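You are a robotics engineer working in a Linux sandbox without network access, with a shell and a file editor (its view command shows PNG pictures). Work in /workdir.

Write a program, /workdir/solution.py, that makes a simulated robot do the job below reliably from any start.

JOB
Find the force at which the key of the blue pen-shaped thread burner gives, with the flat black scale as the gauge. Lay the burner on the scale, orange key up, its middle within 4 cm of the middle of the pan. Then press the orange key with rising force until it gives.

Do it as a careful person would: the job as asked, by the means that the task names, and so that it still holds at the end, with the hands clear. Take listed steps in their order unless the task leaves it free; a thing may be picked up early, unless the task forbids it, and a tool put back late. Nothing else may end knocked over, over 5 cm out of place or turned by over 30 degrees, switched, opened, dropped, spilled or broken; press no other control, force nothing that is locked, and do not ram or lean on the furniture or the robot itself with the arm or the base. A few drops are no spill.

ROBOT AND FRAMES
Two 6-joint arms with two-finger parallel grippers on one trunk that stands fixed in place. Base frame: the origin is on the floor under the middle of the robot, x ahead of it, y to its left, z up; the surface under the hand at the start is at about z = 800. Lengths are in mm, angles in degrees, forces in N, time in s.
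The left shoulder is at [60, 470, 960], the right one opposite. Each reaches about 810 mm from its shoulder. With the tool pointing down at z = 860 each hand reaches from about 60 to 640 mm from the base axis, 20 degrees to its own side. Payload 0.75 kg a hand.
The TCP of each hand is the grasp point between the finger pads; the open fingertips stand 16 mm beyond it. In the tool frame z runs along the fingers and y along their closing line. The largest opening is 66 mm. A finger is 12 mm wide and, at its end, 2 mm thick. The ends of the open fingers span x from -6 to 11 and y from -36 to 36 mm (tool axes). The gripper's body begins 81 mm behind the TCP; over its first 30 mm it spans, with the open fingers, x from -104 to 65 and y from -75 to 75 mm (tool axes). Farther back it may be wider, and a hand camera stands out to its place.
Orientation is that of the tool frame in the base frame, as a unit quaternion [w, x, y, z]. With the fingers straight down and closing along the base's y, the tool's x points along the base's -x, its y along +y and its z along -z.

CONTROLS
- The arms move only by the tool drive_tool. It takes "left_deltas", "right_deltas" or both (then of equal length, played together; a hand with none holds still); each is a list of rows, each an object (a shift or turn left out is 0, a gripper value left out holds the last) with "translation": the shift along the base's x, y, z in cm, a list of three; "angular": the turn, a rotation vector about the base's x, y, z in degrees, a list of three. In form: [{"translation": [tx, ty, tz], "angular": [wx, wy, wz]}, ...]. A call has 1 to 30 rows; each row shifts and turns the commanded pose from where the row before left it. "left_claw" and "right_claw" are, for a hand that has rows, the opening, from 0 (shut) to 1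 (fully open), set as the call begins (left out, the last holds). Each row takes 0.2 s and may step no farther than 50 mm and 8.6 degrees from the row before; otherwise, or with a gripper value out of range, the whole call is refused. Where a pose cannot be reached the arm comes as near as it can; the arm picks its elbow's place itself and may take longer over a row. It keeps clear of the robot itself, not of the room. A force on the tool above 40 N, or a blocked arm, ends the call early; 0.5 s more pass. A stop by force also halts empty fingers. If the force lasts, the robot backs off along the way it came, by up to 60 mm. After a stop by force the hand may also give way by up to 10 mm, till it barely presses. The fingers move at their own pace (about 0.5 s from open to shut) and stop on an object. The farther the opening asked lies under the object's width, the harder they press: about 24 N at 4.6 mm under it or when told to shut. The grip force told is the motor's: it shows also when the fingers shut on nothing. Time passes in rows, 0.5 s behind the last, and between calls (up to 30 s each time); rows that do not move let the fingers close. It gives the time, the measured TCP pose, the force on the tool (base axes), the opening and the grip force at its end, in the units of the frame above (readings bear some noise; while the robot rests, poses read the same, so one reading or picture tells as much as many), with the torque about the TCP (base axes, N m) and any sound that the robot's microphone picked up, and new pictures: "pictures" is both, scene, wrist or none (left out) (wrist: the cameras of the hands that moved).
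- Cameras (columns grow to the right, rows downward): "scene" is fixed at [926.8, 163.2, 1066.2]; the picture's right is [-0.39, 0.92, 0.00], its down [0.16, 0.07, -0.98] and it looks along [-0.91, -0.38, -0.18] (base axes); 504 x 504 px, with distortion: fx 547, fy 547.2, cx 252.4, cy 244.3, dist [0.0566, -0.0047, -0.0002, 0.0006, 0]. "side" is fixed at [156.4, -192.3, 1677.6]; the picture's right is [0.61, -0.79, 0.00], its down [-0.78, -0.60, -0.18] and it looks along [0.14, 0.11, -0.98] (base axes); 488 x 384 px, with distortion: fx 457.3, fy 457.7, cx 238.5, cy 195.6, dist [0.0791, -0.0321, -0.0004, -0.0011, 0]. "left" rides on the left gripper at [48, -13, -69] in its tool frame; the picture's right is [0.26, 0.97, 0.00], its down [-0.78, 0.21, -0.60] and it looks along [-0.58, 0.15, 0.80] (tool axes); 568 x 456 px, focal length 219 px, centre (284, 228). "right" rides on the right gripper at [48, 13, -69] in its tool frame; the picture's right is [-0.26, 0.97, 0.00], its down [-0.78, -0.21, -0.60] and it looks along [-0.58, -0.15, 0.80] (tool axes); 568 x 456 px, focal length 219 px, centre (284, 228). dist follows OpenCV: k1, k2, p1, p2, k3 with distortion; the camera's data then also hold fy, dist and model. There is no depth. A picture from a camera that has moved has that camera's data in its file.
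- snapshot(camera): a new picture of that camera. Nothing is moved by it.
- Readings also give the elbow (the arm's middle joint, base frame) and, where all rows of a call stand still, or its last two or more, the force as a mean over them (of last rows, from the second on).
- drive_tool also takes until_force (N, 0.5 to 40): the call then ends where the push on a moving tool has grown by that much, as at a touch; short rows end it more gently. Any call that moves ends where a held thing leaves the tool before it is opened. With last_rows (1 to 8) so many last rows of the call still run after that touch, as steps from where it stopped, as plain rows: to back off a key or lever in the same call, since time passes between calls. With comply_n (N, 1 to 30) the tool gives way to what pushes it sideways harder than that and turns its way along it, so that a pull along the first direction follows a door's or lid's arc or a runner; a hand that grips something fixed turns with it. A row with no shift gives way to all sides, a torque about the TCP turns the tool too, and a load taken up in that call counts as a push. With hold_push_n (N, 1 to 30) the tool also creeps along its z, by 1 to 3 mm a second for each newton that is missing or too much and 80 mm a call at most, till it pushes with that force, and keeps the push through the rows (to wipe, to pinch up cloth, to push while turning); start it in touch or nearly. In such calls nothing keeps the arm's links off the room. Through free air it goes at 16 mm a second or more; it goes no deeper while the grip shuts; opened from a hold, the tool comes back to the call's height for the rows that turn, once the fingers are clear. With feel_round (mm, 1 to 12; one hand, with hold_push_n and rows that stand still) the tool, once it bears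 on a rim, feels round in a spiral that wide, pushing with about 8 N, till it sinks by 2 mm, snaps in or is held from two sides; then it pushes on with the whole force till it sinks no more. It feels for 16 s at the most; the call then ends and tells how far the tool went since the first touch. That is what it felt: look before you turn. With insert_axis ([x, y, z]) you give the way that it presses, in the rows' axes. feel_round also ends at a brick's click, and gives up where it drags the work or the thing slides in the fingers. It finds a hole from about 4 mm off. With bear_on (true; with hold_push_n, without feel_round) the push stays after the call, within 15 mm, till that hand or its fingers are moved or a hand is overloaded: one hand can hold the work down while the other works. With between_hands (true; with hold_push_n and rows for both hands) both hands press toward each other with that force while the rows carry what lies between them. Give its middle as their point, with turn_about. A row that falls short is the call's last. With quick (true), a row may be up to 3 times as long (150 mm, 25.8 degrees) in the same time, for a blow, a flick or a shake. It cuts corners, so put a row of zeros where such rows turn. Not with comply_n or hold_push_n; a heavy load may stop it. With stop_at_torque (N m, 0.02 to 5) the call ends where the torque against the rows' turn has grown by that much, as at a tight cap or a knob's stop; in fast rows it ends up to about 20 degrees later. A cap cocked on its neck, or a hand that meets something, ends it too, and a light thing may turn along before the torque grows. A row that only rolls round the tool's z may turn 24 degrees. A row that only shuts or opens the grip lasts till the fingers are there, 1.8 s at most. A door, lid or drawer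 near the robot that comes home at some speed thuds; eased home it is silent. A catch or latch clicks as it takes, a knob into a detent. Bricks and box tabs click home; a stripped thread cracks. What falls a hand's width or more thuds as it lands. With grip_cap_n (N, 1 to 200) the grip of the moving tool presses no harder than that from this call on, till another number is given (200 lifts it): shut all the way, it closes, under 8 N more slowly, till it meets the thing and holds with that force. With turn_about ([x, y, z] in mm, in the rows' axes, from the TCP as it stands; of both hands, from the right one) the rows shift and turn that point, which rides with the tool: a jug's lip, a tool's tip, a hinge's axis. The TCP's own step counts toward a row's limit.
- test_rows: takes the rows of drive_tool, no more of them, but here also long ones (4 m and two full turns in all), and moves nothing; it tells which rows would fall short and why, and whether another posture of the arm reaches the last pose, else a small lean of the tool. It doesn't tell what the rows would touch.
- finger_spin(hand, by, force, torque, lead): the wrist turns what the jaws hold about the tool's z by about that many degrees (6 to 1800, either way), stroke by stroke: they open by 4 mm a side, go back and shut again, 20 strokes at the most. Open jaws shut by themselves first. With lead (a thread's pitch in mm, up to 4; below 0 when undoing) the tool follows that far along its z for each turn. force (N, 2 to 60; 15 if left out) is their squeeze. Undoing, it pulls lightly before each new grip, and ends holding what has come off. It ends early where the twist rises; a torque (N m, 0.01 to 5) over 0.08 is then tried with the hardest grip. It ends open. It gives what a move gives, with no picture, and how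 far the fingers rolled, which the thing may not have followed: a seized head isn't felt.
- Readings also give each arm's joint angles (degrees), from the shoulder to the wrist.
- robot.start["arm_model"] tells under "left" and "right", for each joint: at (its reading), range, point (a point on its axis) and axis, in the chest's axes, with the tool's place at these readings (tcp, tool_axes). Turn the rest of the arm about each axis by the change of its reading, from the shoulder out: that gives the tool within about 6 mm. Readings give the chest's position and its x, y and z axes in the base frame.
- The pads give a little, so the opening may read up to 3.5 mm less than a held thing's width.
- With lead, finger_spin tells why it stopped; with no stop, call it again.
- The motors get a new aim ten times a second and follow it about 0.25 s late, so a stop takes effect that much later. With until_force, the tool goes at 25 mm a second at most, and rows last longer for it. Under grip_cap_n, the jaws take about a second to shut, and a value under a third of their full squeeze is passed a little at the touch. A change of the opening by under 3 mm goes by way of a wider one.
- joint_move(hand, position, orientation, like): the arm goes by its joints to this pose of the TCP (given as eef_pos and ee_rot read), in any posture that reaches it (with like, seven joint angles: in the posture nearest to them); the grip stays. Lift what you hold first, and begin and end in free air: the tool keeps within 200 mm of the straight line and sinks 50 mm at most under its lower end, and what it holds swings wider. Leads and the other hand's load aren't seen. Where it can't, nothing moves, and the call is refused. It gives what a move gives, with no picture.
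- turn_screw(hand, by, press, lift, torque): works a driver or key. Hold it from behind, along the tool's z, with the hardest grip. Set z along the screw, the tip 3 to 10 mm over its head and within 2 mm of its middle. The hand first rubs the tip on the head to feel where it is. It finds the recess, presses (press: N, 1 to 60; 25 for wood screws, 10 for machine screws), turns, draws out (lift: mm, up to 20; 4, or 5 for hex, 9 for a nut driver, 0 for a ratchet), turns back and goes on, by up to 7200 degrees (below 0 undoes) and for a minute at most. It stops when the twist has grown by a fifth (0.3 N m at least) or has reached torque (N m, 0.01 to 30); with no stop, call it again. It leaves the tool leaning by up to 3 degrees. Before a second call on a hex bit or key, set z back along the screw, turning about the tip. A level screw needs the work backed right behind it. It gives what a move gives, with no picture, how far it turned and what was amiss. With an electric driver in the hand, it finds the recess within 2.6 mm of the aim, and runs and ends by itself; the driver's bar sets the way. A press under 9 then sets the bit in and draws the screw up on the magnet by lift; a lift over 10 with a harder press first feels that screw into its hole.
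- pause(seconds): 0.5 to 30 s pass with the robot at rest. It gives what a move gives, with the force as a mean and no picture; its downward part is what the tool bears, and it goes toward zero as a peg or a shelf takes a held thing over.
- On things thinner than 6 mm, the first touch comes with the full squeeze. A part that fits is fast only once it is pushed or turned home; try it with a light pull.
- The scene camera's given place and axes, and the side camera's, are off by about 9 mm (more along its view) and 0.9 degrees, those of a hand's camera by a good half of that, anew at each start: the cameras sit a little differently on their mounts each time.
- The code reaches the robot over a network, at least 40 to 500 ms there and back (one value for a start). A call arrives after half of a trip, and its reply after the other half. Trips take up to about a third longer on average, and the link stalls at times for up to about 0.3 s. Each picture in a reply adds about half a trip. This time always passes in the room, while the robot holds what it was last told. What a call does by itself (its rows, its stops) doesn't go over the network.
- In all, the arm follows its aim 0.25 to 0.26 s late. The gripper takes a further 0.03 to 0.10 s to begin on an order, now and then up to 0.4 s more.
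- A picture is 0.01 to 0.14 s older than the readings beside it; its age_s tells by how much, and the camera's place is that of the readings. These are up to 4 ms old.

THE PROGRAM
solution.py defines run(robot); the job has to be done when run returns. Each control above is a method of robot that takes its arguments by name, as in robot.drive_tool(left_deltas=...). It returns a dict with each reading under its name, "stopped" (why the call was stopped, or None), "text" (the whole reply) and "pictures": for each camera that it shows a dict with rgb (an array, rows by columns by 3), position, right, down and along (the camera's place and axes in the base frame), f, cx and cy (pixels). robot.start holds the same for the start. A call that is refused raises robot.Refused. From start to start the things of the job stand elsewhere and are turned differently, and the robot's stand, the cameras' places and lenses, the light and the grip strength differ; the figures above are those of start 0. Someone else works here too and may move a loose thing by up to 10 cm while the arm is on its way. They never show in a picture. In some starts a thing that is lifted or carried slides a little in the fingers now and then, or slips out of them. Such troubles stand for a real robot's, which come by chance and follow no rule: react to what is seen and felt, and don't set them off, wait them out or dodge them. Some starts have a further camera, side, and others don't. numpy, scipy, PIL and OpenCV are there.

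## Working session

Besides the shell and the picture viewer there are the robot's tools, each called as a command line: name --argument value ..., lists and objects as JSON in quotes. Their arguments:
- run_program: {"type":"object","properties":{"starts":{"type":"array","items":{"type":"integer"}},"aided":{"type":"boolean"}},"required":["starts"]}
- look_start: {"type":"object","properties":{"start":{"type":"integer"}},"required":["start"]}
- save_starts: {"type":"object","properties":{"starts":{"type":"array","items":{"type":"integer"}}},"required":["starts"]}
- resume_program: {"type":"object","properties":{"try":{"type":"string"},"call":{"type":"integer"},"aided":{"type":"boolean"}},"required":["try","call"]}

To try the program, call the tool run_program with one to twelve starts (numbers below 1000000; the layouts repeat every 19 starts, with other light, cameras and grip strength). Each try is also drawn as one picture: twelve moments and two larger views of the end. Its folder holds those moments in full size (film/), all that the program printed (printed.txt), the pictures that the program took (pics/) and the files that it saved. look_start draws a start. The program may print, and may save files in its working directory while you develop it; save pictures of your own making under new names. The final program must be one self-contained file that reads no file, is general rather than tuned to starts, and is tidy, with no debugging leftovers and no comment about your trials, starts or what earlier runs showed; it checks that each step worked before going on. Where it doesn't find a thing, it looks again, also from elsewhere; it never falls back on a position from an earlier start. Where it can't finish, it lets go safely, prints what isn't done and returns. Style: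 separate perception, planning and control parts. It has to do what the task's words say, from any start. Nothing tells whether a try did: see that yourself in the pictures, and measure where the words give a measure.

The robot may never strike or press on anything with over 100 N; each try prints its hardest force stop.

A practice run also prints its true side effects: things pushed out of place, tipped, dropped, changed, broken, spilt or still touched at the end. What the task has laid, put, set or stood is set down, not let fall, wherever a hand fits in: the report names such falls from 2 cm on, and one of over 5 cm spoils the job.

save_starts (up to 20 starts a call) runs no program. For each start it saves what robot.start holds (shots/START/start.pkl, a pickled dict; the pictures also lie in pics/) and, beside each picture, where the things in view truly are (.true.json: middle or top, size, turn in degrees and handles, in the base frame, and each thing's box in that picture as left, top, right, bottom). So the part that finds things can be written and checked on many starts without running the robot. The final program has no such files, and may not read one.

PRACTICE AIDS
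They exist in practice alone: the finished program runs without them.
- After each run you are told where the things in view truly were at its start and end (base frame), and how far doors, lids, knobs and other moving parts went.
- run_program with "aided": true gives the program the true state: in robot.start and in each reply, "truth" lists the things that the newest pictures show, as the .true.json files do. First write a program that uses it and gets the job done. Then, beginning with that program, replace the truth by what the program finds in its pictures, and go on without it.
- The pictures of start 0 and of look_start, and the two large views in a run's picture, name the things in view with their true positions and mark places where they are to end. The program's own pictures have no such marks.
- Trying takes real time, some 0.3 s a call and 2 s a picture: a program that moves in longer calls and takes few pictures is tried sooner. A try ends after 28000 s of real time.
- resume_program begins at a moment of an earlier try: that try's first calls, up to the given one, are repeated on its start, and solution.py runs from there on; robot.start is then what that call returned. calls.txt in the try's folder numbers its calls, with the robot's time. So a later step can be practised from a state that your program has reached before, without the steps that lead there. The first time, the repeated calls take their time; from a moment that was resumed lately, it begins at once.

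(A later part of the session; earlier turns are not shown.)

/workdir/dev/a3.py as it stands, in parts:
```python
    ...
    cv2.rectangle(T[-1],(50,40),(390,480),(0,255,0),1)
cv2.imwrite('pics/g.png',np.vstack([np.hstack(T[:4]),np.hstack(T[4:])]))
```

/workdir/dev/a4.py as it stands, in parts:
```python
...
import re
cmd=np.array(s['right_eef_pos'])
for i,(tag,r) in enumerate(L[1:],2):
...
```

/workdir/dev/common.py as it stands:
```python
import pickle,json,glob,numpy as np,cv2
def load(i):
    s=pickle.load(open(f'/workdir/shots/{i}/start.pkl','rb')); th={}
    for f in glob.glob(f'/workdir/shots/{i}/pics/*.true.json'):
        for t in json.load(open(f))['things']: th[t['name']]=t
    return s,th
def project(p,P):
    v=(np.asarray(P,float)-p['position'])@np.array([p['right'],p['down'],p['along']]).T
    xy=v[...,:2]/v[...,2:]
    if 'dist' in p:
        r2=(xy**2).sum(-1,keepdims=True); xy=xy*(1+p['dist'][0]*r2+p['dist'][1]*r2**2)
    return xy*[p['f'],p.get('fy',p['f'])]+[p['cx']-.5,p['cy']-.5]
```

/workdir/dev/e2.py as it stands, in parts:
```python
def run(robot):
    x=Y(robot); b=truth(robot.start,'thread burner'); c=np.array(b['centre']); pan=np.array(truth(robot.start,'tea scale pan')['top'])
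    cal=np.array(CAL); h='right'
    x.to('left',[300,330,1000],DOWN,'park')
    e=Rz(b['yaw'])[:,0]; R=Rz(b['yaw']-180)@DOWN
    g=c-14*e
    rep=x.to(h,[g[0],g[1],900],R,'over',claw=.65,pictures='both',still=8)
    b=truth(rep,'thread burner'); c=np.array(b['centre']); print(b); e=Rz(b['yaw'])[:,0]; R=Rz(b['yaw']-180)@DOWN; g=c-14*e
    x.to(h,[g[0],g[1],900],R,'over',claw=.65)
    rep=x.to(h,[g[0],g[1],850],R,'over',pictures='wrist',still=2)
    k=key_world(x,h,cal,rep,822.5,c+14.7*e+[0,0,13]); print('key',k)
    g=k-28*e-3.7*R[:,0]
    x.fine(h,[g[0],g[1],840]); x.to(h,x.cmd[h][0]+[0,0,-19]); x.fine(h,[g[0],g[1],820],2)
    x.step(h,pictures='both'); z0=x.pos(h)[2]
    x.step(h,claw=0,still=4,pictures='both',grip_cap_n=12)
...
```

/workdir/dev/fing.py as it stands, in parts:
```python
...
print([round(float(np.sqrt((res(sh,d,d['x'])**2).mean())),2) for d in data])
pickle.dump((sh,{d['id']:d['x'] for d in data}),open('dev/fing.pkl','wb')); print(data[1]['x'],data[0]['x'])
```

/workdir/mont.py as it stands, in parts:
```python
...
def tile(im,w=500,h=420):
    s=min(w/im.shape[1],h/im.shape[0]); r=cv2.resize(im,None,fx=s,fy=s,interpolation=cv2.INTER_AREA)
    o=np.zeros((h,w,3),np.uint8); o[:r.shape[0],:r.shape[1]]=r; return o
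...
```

```bash
cd /workdir; mkdir -p src; cat > src/10_head.py <<'E'
"""Finds the force at which the thread burner's key gives, with the scale as the gauge.

The burner is laid on the middle of the pan. Its key is then pressed with shut fingertips in
small steps, while the same hand's camera reads the display, until the key clicks.

Lengths are in mm, angles in degrees, and places are in the base frame unless said otherwise.
"""
import base64
import itertools
from dataclasses import dataclass
from functools import cached_property

import cv2
import numpy as np
from scipy.ndimage import gaussian_filter, map_coordinates
from scipy.optimize import least_squares
from scipy.spatial.transform import Rotation

HANDS = ("left", "right")
UP = np.array([0.0, 0.0, 1.0])
TABLE_Z = 800.0

# Fingers, in the tool frame.
TIP_MIDDLE = np.array([3.7, 0.0, 16.0])
FULL_GAP = 66.0

# The burner: origin at its middle, x toward its nose, z through its key.
BURNER_HALF = 9.3
BURNER_REAR, BURNER_FRONT, BURNER_END = -69.5, 28.0, 69.5
KEY_TOP = np.array([14.7, 0.0, 13.0])
GRIP_X = -14.0

# The scale: origin at the middle of its display, x toward the pan, y to the reader's left.
SCALE_HEIGHT = 18.0
DISPLAY_HALF = np.array([12.4, 30.5])
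PAN_MIDDLE = np.array([104.0, 0.0, 0.0])
TARE_BUTTON = np.array([0.0, -55.0, 2.0])
SCALE_SPAN = np.array([[-24.0, -85.0], [196.0, 85.0]])


class GiveUp(Exception):
    """The job cannot be finished; the text says why."""


# ======================================================================================
# Geometry
# ======================================================================================

def turn(vector):
    """Rotation matrix of a rotation vector in degrees."""
    return Rotation.from_rotvec(vector, degrees=True).as_matrix()


def turn_vector(matrix):
    return Rotation.from_matrix(matrix).as_rotvec(degrees=True)


def wrap(angle):
    return (angle + 180.0) % 360.0 - 180.0


def bearing(vector):
    return float(np.degrees(np.arctan2(vector[1], vector[0])))


def flat_distance(a, b):
    return float(np.hypot(a[0] - b[0], a[1] - b[1]))


@dataclass
class Pose:
    """A frame: its axes as the columns of a matrix, and its origin."""
    axes: np.ndarray
    origin: np.ndarray

    def point(self, local):
        return np.asarray(local, float) @ self.axes.T + self.origin

    def local(self, point):
        return (np.asarray(point, float) - self.origin) @ self.axes

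    def __matmul__(self, other):
        return Pose(self.axes @ other.axes, self.point(other.origin))

    def inverse(self):
        return Pose(self.axes.T, -self.origin @ self.axes)

    @property
    def heading(self):
        return bearing(self.axes[:, 0])

    @property
    def roll(self):
        """Turn about the own x axis, away from z up."""
        return float(np.degrees(np.arctan2(self.axes[2, 1], self.axes[2, 2])))


def lying(origin, heading, roll=0.0):
    return Pose(turn(UP * heading) @ turn([roll, 0, 0]), np.array(origin, float))

E
cat > src/20_camera.py <<'E'

# ======================================================================================
# Perception: the hand cameras
# ======================================================================================

def nominal_mount(hand):
    """A hand camera's nominal pose in the tool frame (axes: right, down, along)."""
    side = 1.0 if hand == "left" else -1.0
    rows = [[0.256 * side, 0.967, 0.0], [-0.776, 0.206 * side, -0.596], [-0.577, 0.153 * side, 0.803]]
    return Pose(Rotation.from_matrix(np.transpose(rows)).as_matrix(), np.array([47.7, -12.5 * side, -70.0]))


def to_pixels(picture, in_camera):
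    centre = np.array([picture["cx"], picture["cy"]]) - 0.5
    return in_camera[..., :2] / np.maximum(in_camera[..., 2:], 1.0) * picture["f"] + centre


def sample(image, pixels):
    return map_coordinates(image, [pixels[..., 1], pixels[..., 0]], order=1, mode="nearest")


def find_edges(image, pixels, normals, reach):
    """Along each normal, the place where the image falls most steeply, and by how much per pixel."""
    steps = np.arange(-reach, reach + 0.01, 0.25)
    line = pixels[:, None] + steps[None, :, None] * normals[:, None]
    fall = sample(image, line - 0.75 * normals[:, None]) - sample(image, line + 0.75 * normals[:, None])
    best = np.argmax(fall * (1.0 - 0.3 * (steps / reach) ** 2), axis=1)
    return pixels + steps[best, None] * normals, fall[np.arange(len(best)), best] / 1.5


def finger_ridges(gap, side, back):
    """A finger's ridges near-outer, near-inner, far-inner and far-outer, `back` behind its tip."""
    outer, inner = gap / 2 + 0.3 + 0.44 * back, gap / 2 - 0.15 + 0.095 * back
    near, far = 8.7 + 0.2 * back, -1.3 - 0.35 * back
    return np.array([[near, side * outer, 16.0 - back], [near, side * inner, 16.0 - back],
                     [far, side * inner, 15.0 - back], [far, side * outer, 15.0 - back]])


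def finger_outline(gap):
    """Points on the outline of the open fingertips, and the direction of the outline at each."""
    points, directions = [], []
    for side in (-1, 1):
        tip, root = finger_ridges(gap, side, 0.0), finger_ridges(gap, side, 22.0)
        for start, end, shares in ((root[0], tip[0], np.linspace(0.0, 0.92, 14)),
                                   (tip[0], tip[2], np.linspace(0.25, 0.75, 6)),
                                   (tip[2], root[2], np.linspace(0.08, 1.0, 14))):
            points.append(start + shares[:, None] * (end - start))
            directions.append(np.tile(side * (end - start) / np.linalg.norm(end - start), (len(shares), 1)))
    return np.vstack(points), np.vstack(directions)


def calibrate_mount(hand, picture, gap):
    """Where the camera truly sits on the hand, from its view of the open fingertips; or None."""
    nominal = nominal_mount(hand)
    points, directions = finger_outline(gap)
    darkness = -np.log(gaussian_filter(picture["rgb"].mean(axis=2), 0.8) + 8.0)

    def mount_of(error):
        return nominal @ Pose(turn(error[3:]), error[:3])

    def outline(mount):
        pixels = to_pixels(picture, mount.local(points))
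        along = to_pixels(picture, mount.local(points + directions)) - pixels
        normals = np.column_stack([-along[:, 1], along[:, 0]])
        return pixels, normals / np.linalg.norm(normals, axis=1, keepdims=True)

    _, normals = outline(nominal)
    across = np.arange(-13.0, 13.1, 1.25)
    shifts = np.array(list(itertools.product(across, across, np.arange(-24.0, 24.1, 3.0))))
    pixels = to_pixels(picture, nominal.local(points)[None] - shifts[:, None])
    contrast = sample(darkness, pixels - 3.0 * normals) - sample(darkness, pixels + 3.0 * normals)
    error = np.r_[shifts[np.argmax(np.clip(contrast, -0.3, 0.4).mean(axis=1))], 0.0, 0.0, 0.0]
    spread = np.array([4.0, 4.0, 8.0, 0.4, 0.4, 0.4])
    for reach in (5.0, 3.0, 2.0):
        pixels, normals = outline(mount_of(error))
        edges, fall = find_edges(-np.exp(-darkness), pixels, normals, reach)
        weight = np.clip(fall / 5.0, 0.0, 1.0)

        def misses(trial):
            return ((to_pixels(picture, mount_of(trial).local(points)) - edges) * normals).sum(axis=1)

        error = least_squares(lambda trial: np.r_[weight * misses(trial) / 0.3, trial / spread],
                              error, loss="soft_l1").x
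    agree = ((np.abs(misses(error)) < 1.0) & (fall > 1.5)).reshape(2, -1).mean(axis=1)
    return mount_of(error) if agree.min() > 0.6 else None


def grey_of(picture):
    """The camera's colour cast: the colour that most of the lit picture has, at unit brightness."""
    pixels = picture["rgb"][::3, ::3].reshape(-1, 3).astype(float)
    level = pixels.mean(axis=1)
    lit = pixels[(level > np.percentile(level, 40)) & (level < 235)]
    return np.median(lit / lit.mean(axis=1, keepdims=True), axis=0)


class View:
    """One picture of a hand camera, with its pose and with the colours that tell things apart."""

    def __init__(self, picture, tool, mount, gap, grey):
        self.picture, self.tool, self.gap = picture, tool, gap
        self.camera = tool @ mount
        self.rgb = cv2.GaussianBlur((picture["rgb"] / grey).astype(np.float32), (0, 0), 0.7)

    def project(self, points):
        return to_pixels(self.picture, self.camera.local(points))

    def on_level(self, pixels, z):
        """Where the rays through these pixels meet the level z."""
        centre = np.array([self.picture["cx"], self.picture["cy"]]) - 0.5
        flat = (np.asarray(pixels, float) - centre) / self.picture["f"]
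        rays = np.concatenate([flat, np.ones_like(flat[..., :1])], axis=-1) @ self.camera.axes.T
        return self.camera.origin + rays * (z - self.camera.origin[2]) / np.minimum(rays[..., 2:], -1e-3)

    def shows(self, pixels):
        """Which pixels lie in the picture and are not hidden by a finger."""
        rows, columns = self.fingers.shape
        inside = np.all((pixels > 2) & (pixels < [columns - 3, rows - 3]), axis=-1)
        return inside & (sample(self.fingers, pixels) < 0.5)

    @cached_property
    def fingers(self):
        mask = np.zeros(self.rgb.shape[:2], np.uint8)
        for side in (-1, 1):
            corners = np.vstack([finger_ridges(self.gap, side, back) for back in (0.0, 62.0)])
            outline = cv2.convexHull(np.round(self.project(self.tool.point(corners))).astype(np.int32))
            cv2.fillConvexPoly(mask, outline, 1)
        return cv2.dilate(mask, np.ones((7, 7), np.uint8)).astype(np.float32)

    @cached_property
    def light(self):
        return self.rgb.mean(axis=2)

    @cached_property
    def blue(self):
        red, _, blue = np.moveaxis(self.rgb, 2, 0)
        return np.maximum((blue - red) / (blue + red + 30.0), -0.06)

    @cached_property
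    def orange(self):
        red, _, blue = np.moveaxis(self.rgb, 2, 0)
        return (red - blue) / (red + blue + 40.0)

    @cached_property
    def white(self):
        return self.rgb.min(axis=2) / 255.0

    @cached_property
    def green(self):
        red, green, blue = np.moveaxis(self.rgb, 2, 0)
        return (green - (red + blue) / 2) / (self.light + 60.0)

E
cat > src/30_fit.py <<'E'

# ======================================================================================
# Perception: fitting a model's outline to a picture
# ======================================================================================

@dataclass
class Part:
    """A convex part of a model, the colour that marks it and the least step at its edge."""
    corners: np.ndarray
    colour: str
    step: float


def rounded_box(low, high, radius):
    """Points on a box with rounded edges."""
    directions = np.array([d for d in itertools.product((0, 1, 2), repeat=3) if max(d) == 2], float)
    directions /= np.linalg.norm(directions, axis=1, keepdims=True)
    middle, half = np.add(low, high) / 2, np.subtract(high, low) / 2 - radius
    return np.vstack([middle + np.multiply(signs, half + radius * directions)
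                      for signs in itertools.product((-1, 1), repeat=3)])


def rod(*rings):
    """Points on a body of revolution about x; each ring is (x, radius)."""
    angles = np.linspace(0.0, 2 * np.pi, 20, endpoint=False)
    return np.vstack([np.column_stack([np.full(20, x), r * np.cos(angles), r * np.sin(angles)]) for x, r in rings])


def silhouette(view, pose, part):
    """The corners that make up a part's outline, and their pixels, anticlockwise."""
    pixels = view.project(pose.point(part.corners)).astype(np.float32)
    order = cv2.convexHull(pixels, returnPoints=False)[:, 0]
    return part.corners[order], pixels[order].astype(float)


def inside(outline, pixels, margin):
    """Which pixels lie within a convex outline that is widened by the margin."""
    sides = np.roll(outline, -1, axis=0) - outline
    normals = np.column_stack([sides[:, 1], -sides[:, 0]])
    normals /= np.maximum(np.linalg.norm(normals, axis=1, keepdims=True), 1e-9)
    return (((pixels[:, None] - outline[None]) * normals).sum(axis=2) < margin).all(axis=1)


def outline_points(view, pose, part):
    """Evenly spread model points on a part's outline, their pixels and the outward normals."""
    corners, pixels = silhouette(view, pose, part)
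    sides = np.roll(pixels, -1, axis=0) - pixels
    lengths = np.maximum(np.linalg.norm(sides, axis=1), 1e-6)
    ends = np.cumsum(lengths)
    places = np.linspace(0.0, ends[-1], int(np.clip(ends[-1] / 2.5, 16, 160)), endpoint=False)
    side = np.searchsorted(ends, places, side="right")
    share = 1.0 - (ends[side] - places) / lengths[side]
    points = corners[side] + share[:, None] * (np.roll(corners, -1, axis=0) - corners)[side]
    normals = np.column_stack([sides[side, 1], -sides[side, 0]]) / lengths[side, None]
    return points, view.project(pose.point(points)), normals


def fit_outline(view, guess, edges_of, reaches, shift_spread, tilt_spread):
    """The pose near the guess at which a model's outline meets the edges in the picture.

    edges_of(view, pose) lists (part, points, pixels, normals) of the outline that should show.
    Returns the pose and the share of that outline that was met.
    """
    spread = np.array([shift_spread] * 3 + [tilt_spread, tilt_spread, 15.0])
    change, met = np.zeros(6), 0.0

    def pose_of(trial):
        return Pose(turn(trial[3:]) @ guess.axes, guess.origin + trial[:3])

    for reach in reaches:
        found = []
        for part, points, pixels, normals in edges_of(view, pose_of(change)):
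            if len(points):
                edges, fall = find_edges(getattr(view, part.colour), pixels, normals, reach)
                found.append((points, edges, normals, np.clip(fall / part.step - 0.5, 0.0, 1.0)))
        if sum(len(entry[0]) for entry in found) < 12:
            return guess, 0.0
        points, edges, normals, weight = (np.concatenate(column) for column in zip(*found))

        def misses(trial):
            return ((view.project(pose_of(trial).point(points)) - edges) * normals).sum(axis=1)

        change = least_squares(lambda trial: np.r_[weight * misses(trial) / max(0.8, reach / 3), trial / spread],
                               change, loss="soft_l1", max_nfev=12).x
        met = float(np.mean((np.abs(misses(change)) < 1.3) & (weight > 0.3)))
    return pose_of(change), met


def blobs(mask, least):
    """The pixels of each patch of a mask, largest patch first."""
    count, labels, stats, _ = cv2.connectedComponentsWithStats(mask.astype(np.uint8))
    for label in sorted(range(1, count), key=lambda k: -stats[k, cv2.CC_STAT_AREA]):
        if stats[label, cv2.CC_STAT_AREA] >= least:
            yield np.argwhere(labels == label)[:, ::-1].astype(float)


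def footprint(view, pixels, z):
    """Middle, heading, length and width of the box round a patch that lies at the level z."""
    points = view.on_level(pixels, z)[:, :2].astype(np.float32)
    middle, (length, width), angle = cv2.minAreaRect(points)
    if width > length:
        length, width, angle = width, length, angle + 90.0
    return np.array([*middle, z]), angle, length, width

E
cat > dev/dims.py <<'E'
import sys,json,pickle,glob; sys.path.insert(0,'dev')
exec(''.join(open(f).read() for f in ('src/10_head.py','src/20_camera.py','src/30_fit.py')))
from common import load
np.set_printoptions(precision=2,suppress=True,linewidth=160)
import time
def tool_of(r,h):
    q=r[h+'_ee_rot']; return Pose(Rotation.from_quat([*q[1:],q[0]]).as_matrix(),np.array(r[h+'_eef_pos']))
old=pickle.load(open('dev/fing.pkl','rb'))[1]
M={}
for i in range(19):
    s,th=load(i)
    for h in HANDS:
        t=time.time(); m=calibrate_mount(h,s['pictures'][h],66.); M[i,h]=(m,grey_of(s['pictures'][h]))
        if m is None or i<2: print(i,h,None if m is None else nominal_mount(h).local(m.origin),old[i,h][:3],M[i,h][1],time.time()-t)
V=[]
for run,i,idx in (('002',0,[1,4,35,36]),('004',2,[3,10,22,24])):
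    L=pickle.load(open(glob.glob(f'runs/{run}*/log.pkl')[0],'rb'))
    for k in idx:
        r=L[k][1]; b=[t for t in r['truth'] if t['name']=='thread burner'][0]
        V.append([View(r['pictures']['right'],tool_of(r,'right'),M[i,'right'][0],r['right_finger_gap'],M[i,'right'][1]),lying(b['centre'],b['yaw'])])
for i,h in [(1,'left'),(1,'right'),(4,'right'),(5,'left'),(5,'right'),(7,'right'),(8,'right'),(7,'left'),(15,'right'),(16,'right')]:
    s,th=load(i); b=th['thread burner']
    V.append([View(s['pictures'][h],tool_of(s,h),M[i,h][0],66.,M[i,h][1]),lying(b['centre'],b['yaw'])])
names='half front rad kl kw kt c0 r0 c1 r1 f1 fr'.split()
D=np.array([9.3,28,5.5,8,5,13,28,8,48,4.5,55,3.3])
def parts(D):
    half,front,rad,kl,kw,kt,c0,r0,c1,r1,f1,fr=D
    return [Part(rounded_box([-69.5,-half,-half],[front,half,half],rad),'blue',.02),Part(rounded_box([14.7-kl,-kw,half-1],[14.7+kl,kw,kt],1.),'orange',.06),
            Part(rod((c0,r0),(c1,r1)),'white',.03),Part(rod((c1,fr),(f1,fr)),'orange',.04)]
def edges_of(view,pose):
    P=parts(D); O=[silhouette(view,pose,p)[1] for p in P]; out=[]
    for k,p in enumerate(P):
        pts,px,n=outline_points(view,pose,p); ok=view.shows(px)
        for j in ({0:[1,2],1:[],2:[0,3],3:[2]}[k]): ok&=~inside(O[j],px,1.5)
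        out.append((p,pts[ok],px[ok],n[ok]))
    return out
for v in V:
    view,pose=v
    kp=view.project(pose.point(KEY_TOP)); c=[b.mean(0) for b in blobs(view.orange>.35,12)]; c=min(c,key=lambda p:np.linalg.norm(p-kp))
    pose.origin=pose.origin+view.on_level(c,pose.origin[2]+12)-pose.point([14.7,0,12])
    v.append(pose); v[1],met=fit_outline(view,pose,edges_of,(8,6,4,3,2),12,4); print(met,v[1].origin-pose.origin,turn_vector(v[1].axes@pose.axes.T))
from scipy.spatial import cKDTree
for it in range(5):
    obs=[]
    for view,pose,_ in V:
        o=[]
        for k,(p,pts,px,n) in enumerate(edges_of(view,pose)):
            if len(pts):
                e,f=find_edges(getattr(view,p.colour),px,n,4 if it<2 else 2); o.append((k,e,n,np.clip(f/p.step-.5,0,1)))
        obs.append(o)
    def res(x):
        P=parts(x[:12]); r=[]
        for j,(view,pose,p0) in enumerate(V):
            d=x[12+6*j:][:6]; q=Pose(turn(d[3:])@pose.axes,pose.origin+d[:3])
            for k,e,n,w in obs[j]:
                r.append(w*((view.project(q.point(P[k].corners))@n.T).max(0)-(e*n).sum(1))/.6)
            r.append((q.origin-p0.origin)/8); r.append(turn_vector(q.axes@p0.axes.T)/3)
        r.append((x[:12]-D)/2); r.append([x[6]-x[1]])
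        return np.concatenate(r)
    x=least_squares(res,np.r_[D,np.zeros(6*len(V))],loss='soft_l1',max_nfev=8).x; D=x[:12]
    for j,v in enumerate(V): d=x[12+6*j:][:6]; v[1]=Pose(turn(d[3:])@v[1].axes,v[1].origin+d[:3])
    print(dict(zip(names,D.round(2).tolist())))
T=[]
for view,pose,p0 in V:
    print(pose.origin-p0.origin,turn_vector(pose.axes@p0.axes.T))
    c=view.project(pose.origin); x0=int(np.clip(c[0]-100,0,368)); y0=int(np.clip(c[1]-130,0,216))
    im=cv2.resize(view.picture['rgb'][y0:y0+240,x0:x0+200,::-1],None,fx=2.4,fy=2.4,interpolation=cv2.INTER_CUBIC)
    for p,pts,px,n in edges_of(view,pose):
        for q in px: cv2.circle(im,tuple(np.round((q-[x0,y0]+.5)*2.4-.5).astype(int)),1,(0,255,0),-1)
    for q in view.project(pose.point([[69.5,0,0]])): cv2.circle(im,tuple(np.round((q-[x0,y0]+.5)*2.4-.5).astype(int)),2,(0,0,255),-1)
    T.append(im)
cv2.imwrite('pics/g.png',np.vstack([np.hstack([T[k] for k in (2,3,5,7)]),np.hstack([T[k] for k in (0,4,13,14)])]))
E
time python3 dev/dims.py
```

```text
0 left [ 3.03 -2.18 -6.09] [ 3.16 -1.59 -7.08] [0.97 0.98 1.06] 0.17420434951782227
0 right [2.17 0.35 8.28] [1.78 0.77 8.42] [0.96 0.98 1.07] 0.13948535919189453
1 left [  2.89  -3.54 -10.3 ] [  2.84  -3.25 -11.18] [1.   0.98 1.02] 0.14042401313781738
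1 right [ 0.52 -2.02 -7.31] [ 0.66 -2.19 -7.16] [0.99 0.98 1.03] 0.15775513648986816
1.0 [ 0.98 -0.83 -1.01] [ 2.02 -1.51  0.92]
0.9951219512195122 [ 1.03 -1.61 -1.25] [-3.    0.57  1.11]
0.9854368932038835 [ 0.66 -1.31 -0.19] [-3.12  0.94  1.12]
0.9850746268656716 [ 0.52 -1.08  0.45] [-2.49  0.92  1.13]
0.8955223880597015 [ 1.55 -0.98 -1.09] [-0.73 -2.99 -1.72]
0.8209459459459459 [ 1.36 -0.76  0.09] [ 0.53 -1.86 -1.79]
0.863013698630137 [-0.88 -1.57 -2.76] [ 2.45 -0.93 -2.08]
0.8571428571428571 [-1.09 -2.08 -3.23] [ 2.4  -1.37 -2.15]
1.0 [ 0.83 -1.05 -0.75] [ 0.33  2.1  -0.96]
0.2909090909090909 [-1.29 -9.42 -0.12] [-0.89 -2.34 16.55]
0.9304347826086956 [ 0.41 -0.09  6.28] [2.75 0.66 0.49]
0.9910714285714286 [-0.36 -0.07 -0.56] [0.86 2.09 2.73]
1.0 [-0.53 -0.86  7.77] [-0.04  0.69 -0.97]
0.9448818897637795 [ 0.68  0.11 -0.38] [ 0.55 -3.56  0.47]
0.19318181818181818 [-4.99 -0.99  4.96] [-0.75 20.04  4.84]
0.9913793103448276 [ 1.83 -5.05 -5.5 ] [-3.6  -0.28 -1.06]
0.9931972789115646 [ 1.06  0.77 -1.12] [-0.42 -0.57 -0.86]
0.24528301886792453 [3.68 4.44 7.88] [ 0.63  0.13 26.62]
{'half': 9.14, 'front': 28.07, 'rad': 5.37, 'kl': 7.78, 'kw': 4.87, 'kt': 12.99, 'c0': 27.69, 'r0': 8.47, 'c1': 47.78, 'r1': 4.93, 'f1': 54.45, 'fr': 4.0}
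{'half': 9.02, 'front': 28.56, 'rad': 5.32, 'kl': 7.84, 'kw': 4.92, 'kt': 12.67, 'c0': 27.78, 'r0': 8.61, 'c1': 47.16, 'r1': 5.04, 'f1': 54.49, 'fr': 4.14}
{'half': 9.03, 'front': 28.58, 'rad': 5.34, 'kl': 7.85, 'kw': 4.92, 'kt': 12.68, 'c0': 27.77, 'r0': 8.68, 'c1': 47.26, 'r1': 5.1, 'f1': 54.47, 'fr': 4.17}
{'half': 9.03, 'front': 28.71, 'rad': 5.4, 'kl': 7.86, 'kw': 4.93, 'kt': 12.67, 'c0': 27.77, 'r0': 8.64, 'c1': 47.48, 'r1': 5.09, 'f1': 54.46, 'fr': 4.21}
{'half': 9.05, 'front': 28.74, 'rad': 5.43, 'kl': 7.86, 'kw': 4.93, 'kt': 12.68, 'c0': 27.76, 'r0': 8.64, 'c1': 47.5, 'r1': 5.12, 'f1': 54.45, 'fr': 4.2}
[ 0.89 -0.85 -1.39] [ 1.11 -0.64  0.92]
[ 1.13 -1.61 -1.31] [-1.23  1.08  1.03]
[ 0.82 -1.31 -0.16] [-1.29  1.31  0.99]
[ 0.56 -1.02  0.53] [-1.09  1.15  1.01]
[ 1.58 -0.92 -0.98] [ 0.4  -3.36 -1.81]
[ 1.84 -1.33 -1.39] [ 1.29 -3.53 -1.57]
[-0.65 -1.44 -2.27] [ 2.2  -2.38 -2.31]
[-0.86 -1.98 -2.9 ] [ 2.06 -2.64 -2.4 ]
[0.12 0.07 0.87] [ 1.3   2.93 -0.99]
[-1.05 -9.04  0.19] [-0.65 -1.99 15.78]
[ 0.52 -0.11  6.01] [3.29 0.6  0.7 ]
[-0.39 -0.01 -0.41] [1.59 2.42 2.8 ]
[-0.5  -0.88  8.05] [-0.24  0.75 -1.06]
[ 0.61  0.01 -0.44] [-0.82 -1.53  0.04]
[-4.6  -1.25  4.96] [-0.92 20.8   5.24]
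[ 1.74 -5.14 -5.36] [-3.17  0.91 -1.07]
[ 0.97  0.83 -0.99] [-1.26 -0.67 -0.52]
[3.49 4.94 7.88] [ 0.1   0.81 27.08]
real	0m22.818s
user	0m23.796s
sys	0m1.040s
```

View /workdir/pics/g.png

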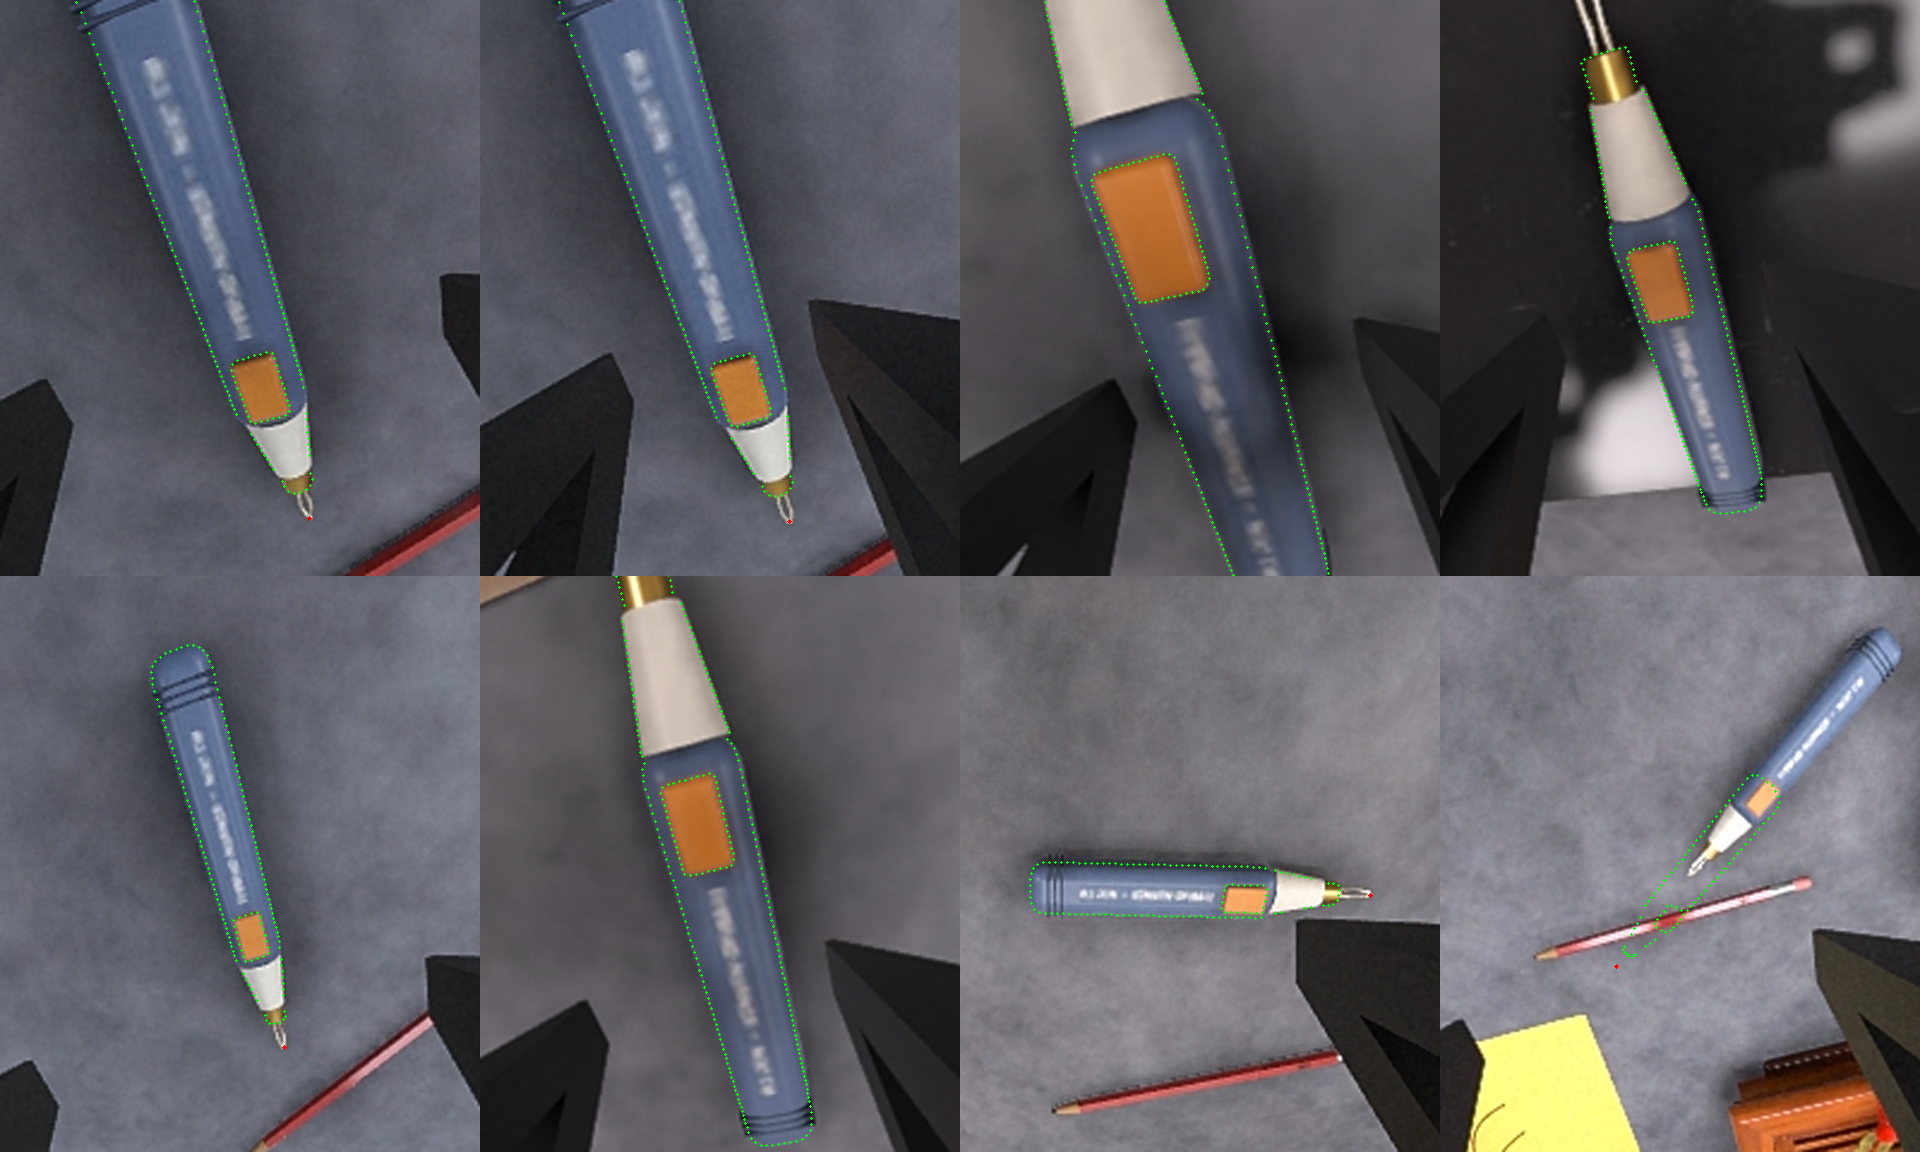

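```bash
cd /workdir; sed -i 's/^BURNER_HALF = .*/BURNER_HALF = 9.05/; s/^BURNER_REAR, .*/BURNER_REAR, BURNER_FRONT, BURNER_END = -69.5, 28.7, 69.5/; s/^KEY_TOP = .*/KEY_TOP = np.array([14.7, 0.0, 12.7])/' src/10_head.py
cat > src/40_burner.py <<'E'

# ======================================================================================
# Perception: the burner
# ======================================================================================

BARREL = Part(rounded_box([BURNER_REAR, -BURNER_HALF, -BURNER_HALF], [BURNER_FRONT, BURNER_HALF, BURNER_HALF], 5.4),
              "blue", 0.02)
KEY = Part(rounded_box([6.85, -4.9, 8.0], [22.55, 4.9, KEY_TOP[2]], 1.0), "orange", 0.05)
CONE = Part(rod((27.8, 8.6), (47.5, 5.1)), "white", 0.025)
FERRULE = Part(rod((47.5, 4.1), (54.5, 4.1)), "orange", 0.03)
BLUE_LEAST, ORANGE_LEAST = 0.09, 0.16


def key_faces_camera(view, pose):
    return pose.local(view.camera.origin)[2] > KEY_TOP[2]


def burner_edges(view, pose):
    barrel, key, cone, ferrule = (silhouette(view, pose, part)[1] for part in (BARREL, KEY, CONE, FERRULE))
    key_shows = key_faces_camera(view, pose)
    edges = []
    for part, covers in ((BARREL, [cone, key] if key_shows else [cone]), (KEY, [] if key_shows else [barrel]),
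                         (CONE, [barrel, ferrule]), (FERRULE, [cone])):
        points, pixels, normals = outline_points(view, pose, part)
        clear = view.shows(pixels)
        for cover in covers:
            clear &= ~inside(cover, pixels, 1.5)
        edges.append((part, points[clear], pixels[clear], normals[clear]))
    return edges


def colour_share(view, points, image, least):
    """The share of the points in view that have a colour, or None if too few are in view."""
    pixels = view.project(points)
    pixels = pixels[view.shows(pixels)]
    return float(np.mean(sample(image, pixels) > least)) if len(pixels) >= 3 else None


def colours_agree(view, pose):
    """Whether barrel, cone and key have their colours where the pose puts them."""
    def line(low, high, y, z):
        return np.column_stack([np.linspace(low, high, 8), np.full(8, y), np.full(8, z)])

    flanks = np.vstack([line(-50.0, -5.0, y, z) for y, z in ((4, 4), (-4, 4), (4, -4), (-4, -4))])
    blue = colour_share(view, pose.point(flanks), view.blue, BLUE_LEAST * 0.7)
    barrel_white = np.median(sample(view.white, view.project(pose.point(flanks))))
    white = colour_share(view, pose.point(line(38.0, 44.0, 0, 0)), view.white - 1.3 * barrel_white, 0.0)
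    key_line = pose.point(line(9.0, 20.5, 0, KEY_TOP[2] - 0.5))
    orange = colour_share(view, key_line, view.orange, ORANGE_LEAST) if key_faces_camera(view, pose) else None
    marks = [share for share in (white, orange) if share is not None]
    return bool(marks) and min(marks) > 0.5 and (blue is None or blue > 0.5)


def track_burner(view, expected):
    """The burner's pose if it is within a few millimetres of where it is expected, else None."""
    pose, met = fit_outline(view, expected, burner_edges, (7.0, 4.0, 2.5), 6.0, 3.0)
    return pose if met > 0.55 and colours_agree(view, pose) else None


def burner_guesses(view, patch, rest_z):
    """Poses that a blue patch may stand for: both ways round, and on each side if no key shows on top."""
    middle, heading, length, width = footprint(view, patch, rest_z + BURNER_HALF)
    if not (35.0 < length < 140.0 and 10.0 < width < 45.0):
        return
    outline = cv2.convexHull(patch.astype(np.float32))[:, 0].astype(float)
    keys = [spot.mean(axis=0) for spot in blobs(view.orange > ORANGE_LEAST, 6)]
    keys = [spot for spot in keys if inside(outline, spot[None], 5.0)[0]]
    for roll, way in itertools.product((0.0, 90.0, -90.0, 180.0), (heading, heading + 180.0)):
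        pose = lying(middle, way, roll)
        if keys and roll != 180.0:
            key = pose.point(KEY_TOP - [0, 0, 1])
            shift = pose.local(view.on_level(keys[0], key[2]))[0] - KEY_TOP[0]
            if shift > 10.0:
                yield lying(pose.point([shift, 0, 0]), way, roll)
        elif not keys:
            yield lying(pose.point([length / 2 - BURNER_FRONT - 3.0, 0, 0]), way, roll)


def find_burner(view, rest_z=TABLE_Z):
    """The burner's pose, wherever it is in the picture and however it is rolled; or None."""
    mask = cv2.morphologyEx((view.blue > BLUE_LEAST).astype(np.uint8), cv2.MORPH_CLOSE, np.ones((5, 5), np.uint8))
    best, best_met = None, 0.6
    for patch in itertools.islice(blobs(mask, 120), 6):
        for guess in burner_guesses(view, patch, rest_z):
            pose, met = fit_outline(view, guess, burner_edges, (10.0, 7.0, 4.0, 2.5), 14.0, 4.0)
            if met > best_met and colours_agree(view, pose):
                best, best_met = pose, met
                if met > 0.85 and guess.roll == 0.0 and abs(pose.roll) < 15.0 and key_seen(view, pose):
                    return pose
    return best


def key_seen(view, pose):
    return bool(view.shows(view.project(pose.point(KEY_TOP)[None]))[0]) and key_faces_camera(view, pose)

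E
cat > src/50_scale.py <<'E'

# ======================================================================================
# Perception: the scale and its display
# ======================================================================================

DISPLAY = Part(np.array([[sx * DISPLAY_HALF[0], sy * DISPLAY_HALF[1], 0.0] for sx in (-1, 1) for sy in (-1, 1)]),
               "green", 0.006)
GREEN_LEAST = 0.025


def display_edges(view, pose):
    points, pixels, normals = outline_points(view, pose, DISPLAY)
    clear = view.shows(pixels) & (np.abs(np.abs(points[:, :2]) - DISPLAY_HALF).max(axis=1) > 1.5)
    return [(DISPLAY, points[clear], pixels[clear], normals[clear])]


def track_scale(view, expected):
    """The scale's pose if its display is near where it is expected, else None."""
    pose, met = fit_outline(view, expected, display_edges, (9.0, 5.0, 2.5), 10.0, 3.0)
    return pose if met > 0.7 else None


def tare_button_contrast(view, pose):
    """How much brighter the letter on the tare button is than the button round it."""
    grid = np.array([[x, y, 0.0] for x in np.arange(-7.0, 7.1) for y in np.arange(-7.0, 7.1) if np.hypot(x, y) < 7.1])
    pixels = view.project(pose.point(TARE_BUTTON + grid))
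    if not view.shows(pixels).all():
        return None
    light, radius = sample(view.light, pixels), np.linalg.norm(grid, axis=1)
    return float(np.percentile(light[radius < 4.1], 85) / (np.percentile(light[radius > 4.5], 30) + 5.0))


def find_scale(view):
    """The scale's pose, from its pale green display and the tare button beside it; or None."""
    mask = cv2.morphologyEx(((view.green > GREEN_LEAST) & (view.light > 70)).astype(np.uint8),
                            cv2.MORPH_OPEN, np.ones((2, 2), np.uint8))
    mask = cv2.morphologyEx(mask, cv2.MORPH_CLOSE, np.ones((5, 5), np.uint8))
    for patch in itertools.islice(blobs(mask, 120), 12):
        middle, heading, length, width = footprint(view, patch, TABLE_Z + SCALE_HEIGHT)
        if not (45.0 < length < 85.0 and 17.0 < width < 40.0):
            continue
        pose, met = fit_outline(view, lying(middle, heading + 90.0), display_edges, (8.0, 5.0, 2.5), 14.0, 3.0)
        if met < 0.75:
            continue
        for way in (pose, pose @ lying([0, 0, 0], 180.0)):
            if (tare_button_contrast(view, way) or 0.0) > 1.35:
                return way
    return None

E
cat > dev/base.py <<'E'
import sys,json,pickle,glob,time,os; sys.path.insert(0,'/workdir/dev')
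exec(''.join(open(f).read() for f in sorted(glob.glob('/workdir/src/[1-9]*.py'))))
from common import load
np.set_printoptions(precision=1,suppress=True,linewidth=160)
def tool_of(r,h):
    q=r[h+'_ee_rot']; return Pose(Rotation.from_quat([*q[1:],q[0]]).as_matrix(),np.array(r[h+'_eef_pos']))
def start_view(s,h):
    p=s['pictures'][h]; m=calibrate_mount(h,p,66.)
    if m is None: print('no mount',h); m=nominal_mount(h)
    return View(p,tool_of(s,h),m,66.,grey_of(p))
E
cat > dev/t1.py <<'E'
exec(open('dev/base.py').read())
rng=eval(sys.argv[1]); DD=[]
for i in rng:
    s,th=load(i); b=th['thread burner']; sc=th['tea scale pan']
    for h in HANDS:
        v=start_view(s,h); t=time.time(); p=find_burner(v); t1=time.time(); q=find_scale(v); t2=time.time()
        tb=lying(b['centre'],b['yaw']); vis=v.shows(v.project(tb.point([[-60,0,0],[0,0,0],[15,0,12],[40,0,0]]))).astype(int)
        ts=lying(np.array(sc['top'])-[104,0,0],0); vs=v.shows(v.project(ts.point([[-12,30,0],[12,30,0],[-12,-60,0],[12,-60,0]]))).astype(int)
        print(i,h[0],vis,None if p is None else (p.origin-b['centre'],round(wrap(p.heading-b['yaw'])),round(p.roll)),'%.1f'%(t1-t),'|',vs,None if q is None else (q.point(PAN_MIDDLE)-sc['top'],round(q.heading),round(tare_button_contrast(v,q),1),tare_button_contrast(v,q@lying([0,0,0],180))),'%.1f'%(t2-t1))
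E
python3 dev/t1.py 'range(19)' | sed 's/array//g'; fc-list | head
```

```text
0 l [0 1 0 0] None 0.4 | [1 1 0 1] None 0.0
0 r [0 1 1 1] None 0.0 | [0 0 0 0] None 0.0
1 l [1 1 1 1] (([-9.6,  5.3,  5.1]), -1, 0) 0.0 | [1 1 1 1] (([-5.9,  1.9,  9.7]), -1, 2.6, 0.9673417210578918) 0.0
1 r [1 1 1 1] (([  0.5, -18.8,  -2.9]), 2, -1) 0.0 | [1 1 1 1] (([ -7.4, -27.8,   0.4]), 1, 2.8, 0.9857600331306458) 0.0
2 l [0 0 0 0] None 0.0 | [1 1 1 1] (([-7.4, -2.4,  9.6]), -1, 2.8, 0.9262458086013794) 0.0
2 r [1 1 1 1] (([21.6,  6.2, -2.9]), -2, -4) 0.1 | [0 0 0 0] (([33.7, -2.4,  1.5]), -2, 3.0, None) 0.0
3 l [0 0 0 0] None 0.0 | [1 1 1 1] (([ 1.2, 11.2,  5. ]), -1, 2.4, 0.9751283526420593) 0.0
3 r [1 1 1 0] (([ 1.9,  4.2, 14.7]), 3, 2) 0.1 | [0 0 0 0] None 0.0
4 l [1 0 0 0] None 0.2 | [1 1 1 1] (([-4.6, -7.2, 14. ]), 0, 3.3, 0.9098108410835266) 0.0
4 r [1 1 1 1] (([ 6. , 13.9,  6. ]), 1, -1) 0.1 | [1 1 1 1] (([ 6.1, -1.4, 26.3]), -1, 2.8, None) 0.0
5 l [1 1 1 1] (([2.1, 2.4, 0.5]), 3, -3) 0.1 | [1 1 1 1] (([-4.3,  2.7, 16.6]), 3, 3.0, 0.9385608434677124) 0.0
5 r [1 1 1 1] (([-9.5,  8.7,  9.7]), -1, 1) 0.1 | [0 0 0 0] None 0.0
6 l [0 0 0 0] None 0.0 | [0 1 0 0] None 0.0
6 r [0 0 0 0] None 0.0 | [0 0 0 0] None 0.1
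7 l [1 1 1 1] (([-13.1,  -9.2,  -3.6]), -1, 0) 0.0 | [1 1 1 1] (([-14.1,  -7.3,  20.6]), -1, 1.8, 0.9340033531188965) 0.0
7 r [1 1 1 1] (([-4. , -3.3, -0.1]), 0, -1) 0.0 | [0 0 0 0] None 0.0
8 l [1 1 1 1] (([ 2.2, -7.4,  4.5]), -1, 0) 0.1 | [1 1 0 1] None 0.0
8 r [1 1 1 1] (([ -0.3, -16.8,  -0.8]), -1, -2) 0.1 | [0 0 0 0] None 0.0
9 l [0 0 0 0] None 0.0 | [1 1 1 1] (([-5.7,  0.5, 15.9]), 4, 2.9, 1.0000239610671997) 0.0
9 r [0 1 1 1] (([ 1. , -5.9,  2.3]), -1, 1) 0.1 | [1 1 1 1] (([  2.9, -17.9,   7.4]), -2, 2.4, None) 0.0
10 l [0 0 0 0] None 0.0 | [0 1 0 0] None 0.0
10 r [0 0 0 0] (([ 728. , -315.8,   -3.9]), -85, -91) 0.3 | [0 0 0 0] None 0.0
11 l [0 0 0 0] (([ 11.7,  29.1, -11. ]), 0, -7) 0.1 | [1 1 1 1] (([ 3.3, 25.1,  2.5]), 3, 2.6, 0.9713149666786194) 0.0
11 r [1 0 0 0] (([ 737.2, -284.5,    1.4]), 5, 90) 0.5 | [0 0 0 0] None 0.0
12 l [1 0 0 0] None 0.0 | [1 1 1 1] (([ 4.4,  8.8, 16.8]), 2, 3.3, 0.9463286995887756) 0.0
12 r [1 1 1 1] (([-2.2, 12.4,  6.1]), -3, 0) 0.1 | [1 1 1 1] (([ 9.4, -5.7, 20.5]), -3, 2.6, None) 0.0
13 l [1 1 1 1] (([-10.8,  -5. ,   7.1]), -2, 2) 0.0 | [1 1 1 1] (([ -3.2, -17.8,  32.4]), -2, 2.6, 1.0110961198806763) 0.0
13 r [1 1 1 0] (([ 634.6, -326. ,    6.8]), -166, -90) 0.3 | [0 0 0 0] None 0.0
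14 l [0 0 0 0] None 0.0 | [1 1 0 1] None 0.1
14 r [0 0 0 0] None 0.0 | [0 0 0 0] None 0.0
15 l [0 1 1 1] None 0.0 | [1 1 1 1] (([-19.7, -19.8,  13.1]), 5, 3.2, 1.3232723474502563) 0.0
15 r [1 1 1 1] (([ 4.3, -7.1, -1.3]), -1, -2) 0.0 | [0 0 0 0] None 0.0
16 l [0 1 1 1] None 0.0 | [0 1 0 0] None 0.0
16 r [1 1 1 1] (([11.9, -9.2,  2.8]), 0, 2) 0.0 | [0 1 1 1] (([ 12.9, -23.3,  16.8]), 0, 3.2, None) 0.0
17 l [0 0 0 0] None 0.0 | [0 0 0 0] None 0.0
17 r [1 1 1 1] (([-0.5, -4.6, -0.7]), 2, -1) 0.0 | [0 0 0 0] None 0.0
18 l [1 1 1 1] (([-4.2, 21.2, -5. ]), -2, -3) 0.0 | [1 1 1 1] (([ 0.6, 16.4, 19.2]), -2, 2.6, 0.9455595016479492) 0.0
18 r [1 1 1 1] (([4.5, 2.4, 4.8]), -3, 0) 0.0 | [0 0 0 1] None 0.0bash: fc-list: command not found
```

```bash
cd /workdir; cat > dev/t2.py <<'E'
exec(open('dev/base.py').read())
s,th=load(2); v0=start_view(s,'right'); m=calibrate_mount('right',s['pictures']['right'],66.); grey=grey_of(s['pictures']['right'])
L=pickle.load(open('runs/004_start2/log.pkl','rb'))
def lin(v,k):
    r,g,b=np.moveaxis(v.rgb,2,0)
    if k>=1:
        v.__dict__['green']=(g-(r+b)/2)/200
    if k==1: v.__dict__['blue']=np.maximum(b-r,-8)/200; v.__dict__['orange']=(r-b)/250
    if k==2: v.__dict__['blue']=np.maximum((b-r)/(b+r+150)*1.7,-.04); v.__dict__['orange']=(r-b)/(r+b+150)*1.4
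for k in range(3):
  print('mode',k)
  for j in (10,11,12,13,14,17,18,22,24,29,35,40,44,46,47,48,49,52):
    r=L[j][1]; v=View(r['pictures']['right'],tool_of(r,'right'),m,r['right_finger_gap'],grey)
    p=find_burner(v,800 if j<12 else 818) if j<25 else track_burner(v,p); q=find_scale(v); lin(v,k)
    p,met=fit_outline(v,p,burner_edges,(4,2.5),6,3)
    if q is not None: q,_=fit_outline(v,q,display_edges,(4,2.5),10,3)
    print(j,'key in tool',v.tool.local(p.point(KEY_TOP)),'world',p.point(KEY_TOP),turn_vector(p.axes@lying([0,0,0],p.heading).axes.T),round(met,2),None if q is None else (q.point(PAN_MIDDLE),turn_vector(q.axes)))
E
python3 dev/t2.py | sed 's/array//g'
```

```text
mode 0
10 key in tool [32.9 -1.1 -1.3] world [ 243.8 -348.5  819.7] [ 1.  -3.4  0. ] 0.93 None
11 key in tool [31.   0.2 -2.9] world [ 243.6 -347.9  820.3] [ 2.  -3.3  0.1] 0.9 None
12 key in tool [31.   0.1 -2.7] world [ 237.4 -350.9  858.3] [ 1.3 -2.1  0. ] 0.97 NoneTraceback (most recent call last):
  File "/workdir/dev/t2.py", line 15, in <module>
    p,met=fit_outline(v,p,burner_edges,(4,2.5),6,3)
          ~~~~~~~~~~~^^^^^^^^^^^^^^^^^^^^^^^^^^^^^^
  File "<string>", line 323, in fit_outline
  File "<string>", line 319, in pose_of
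AttributeError: 'NoneType' object has no attribute 'axes'
```

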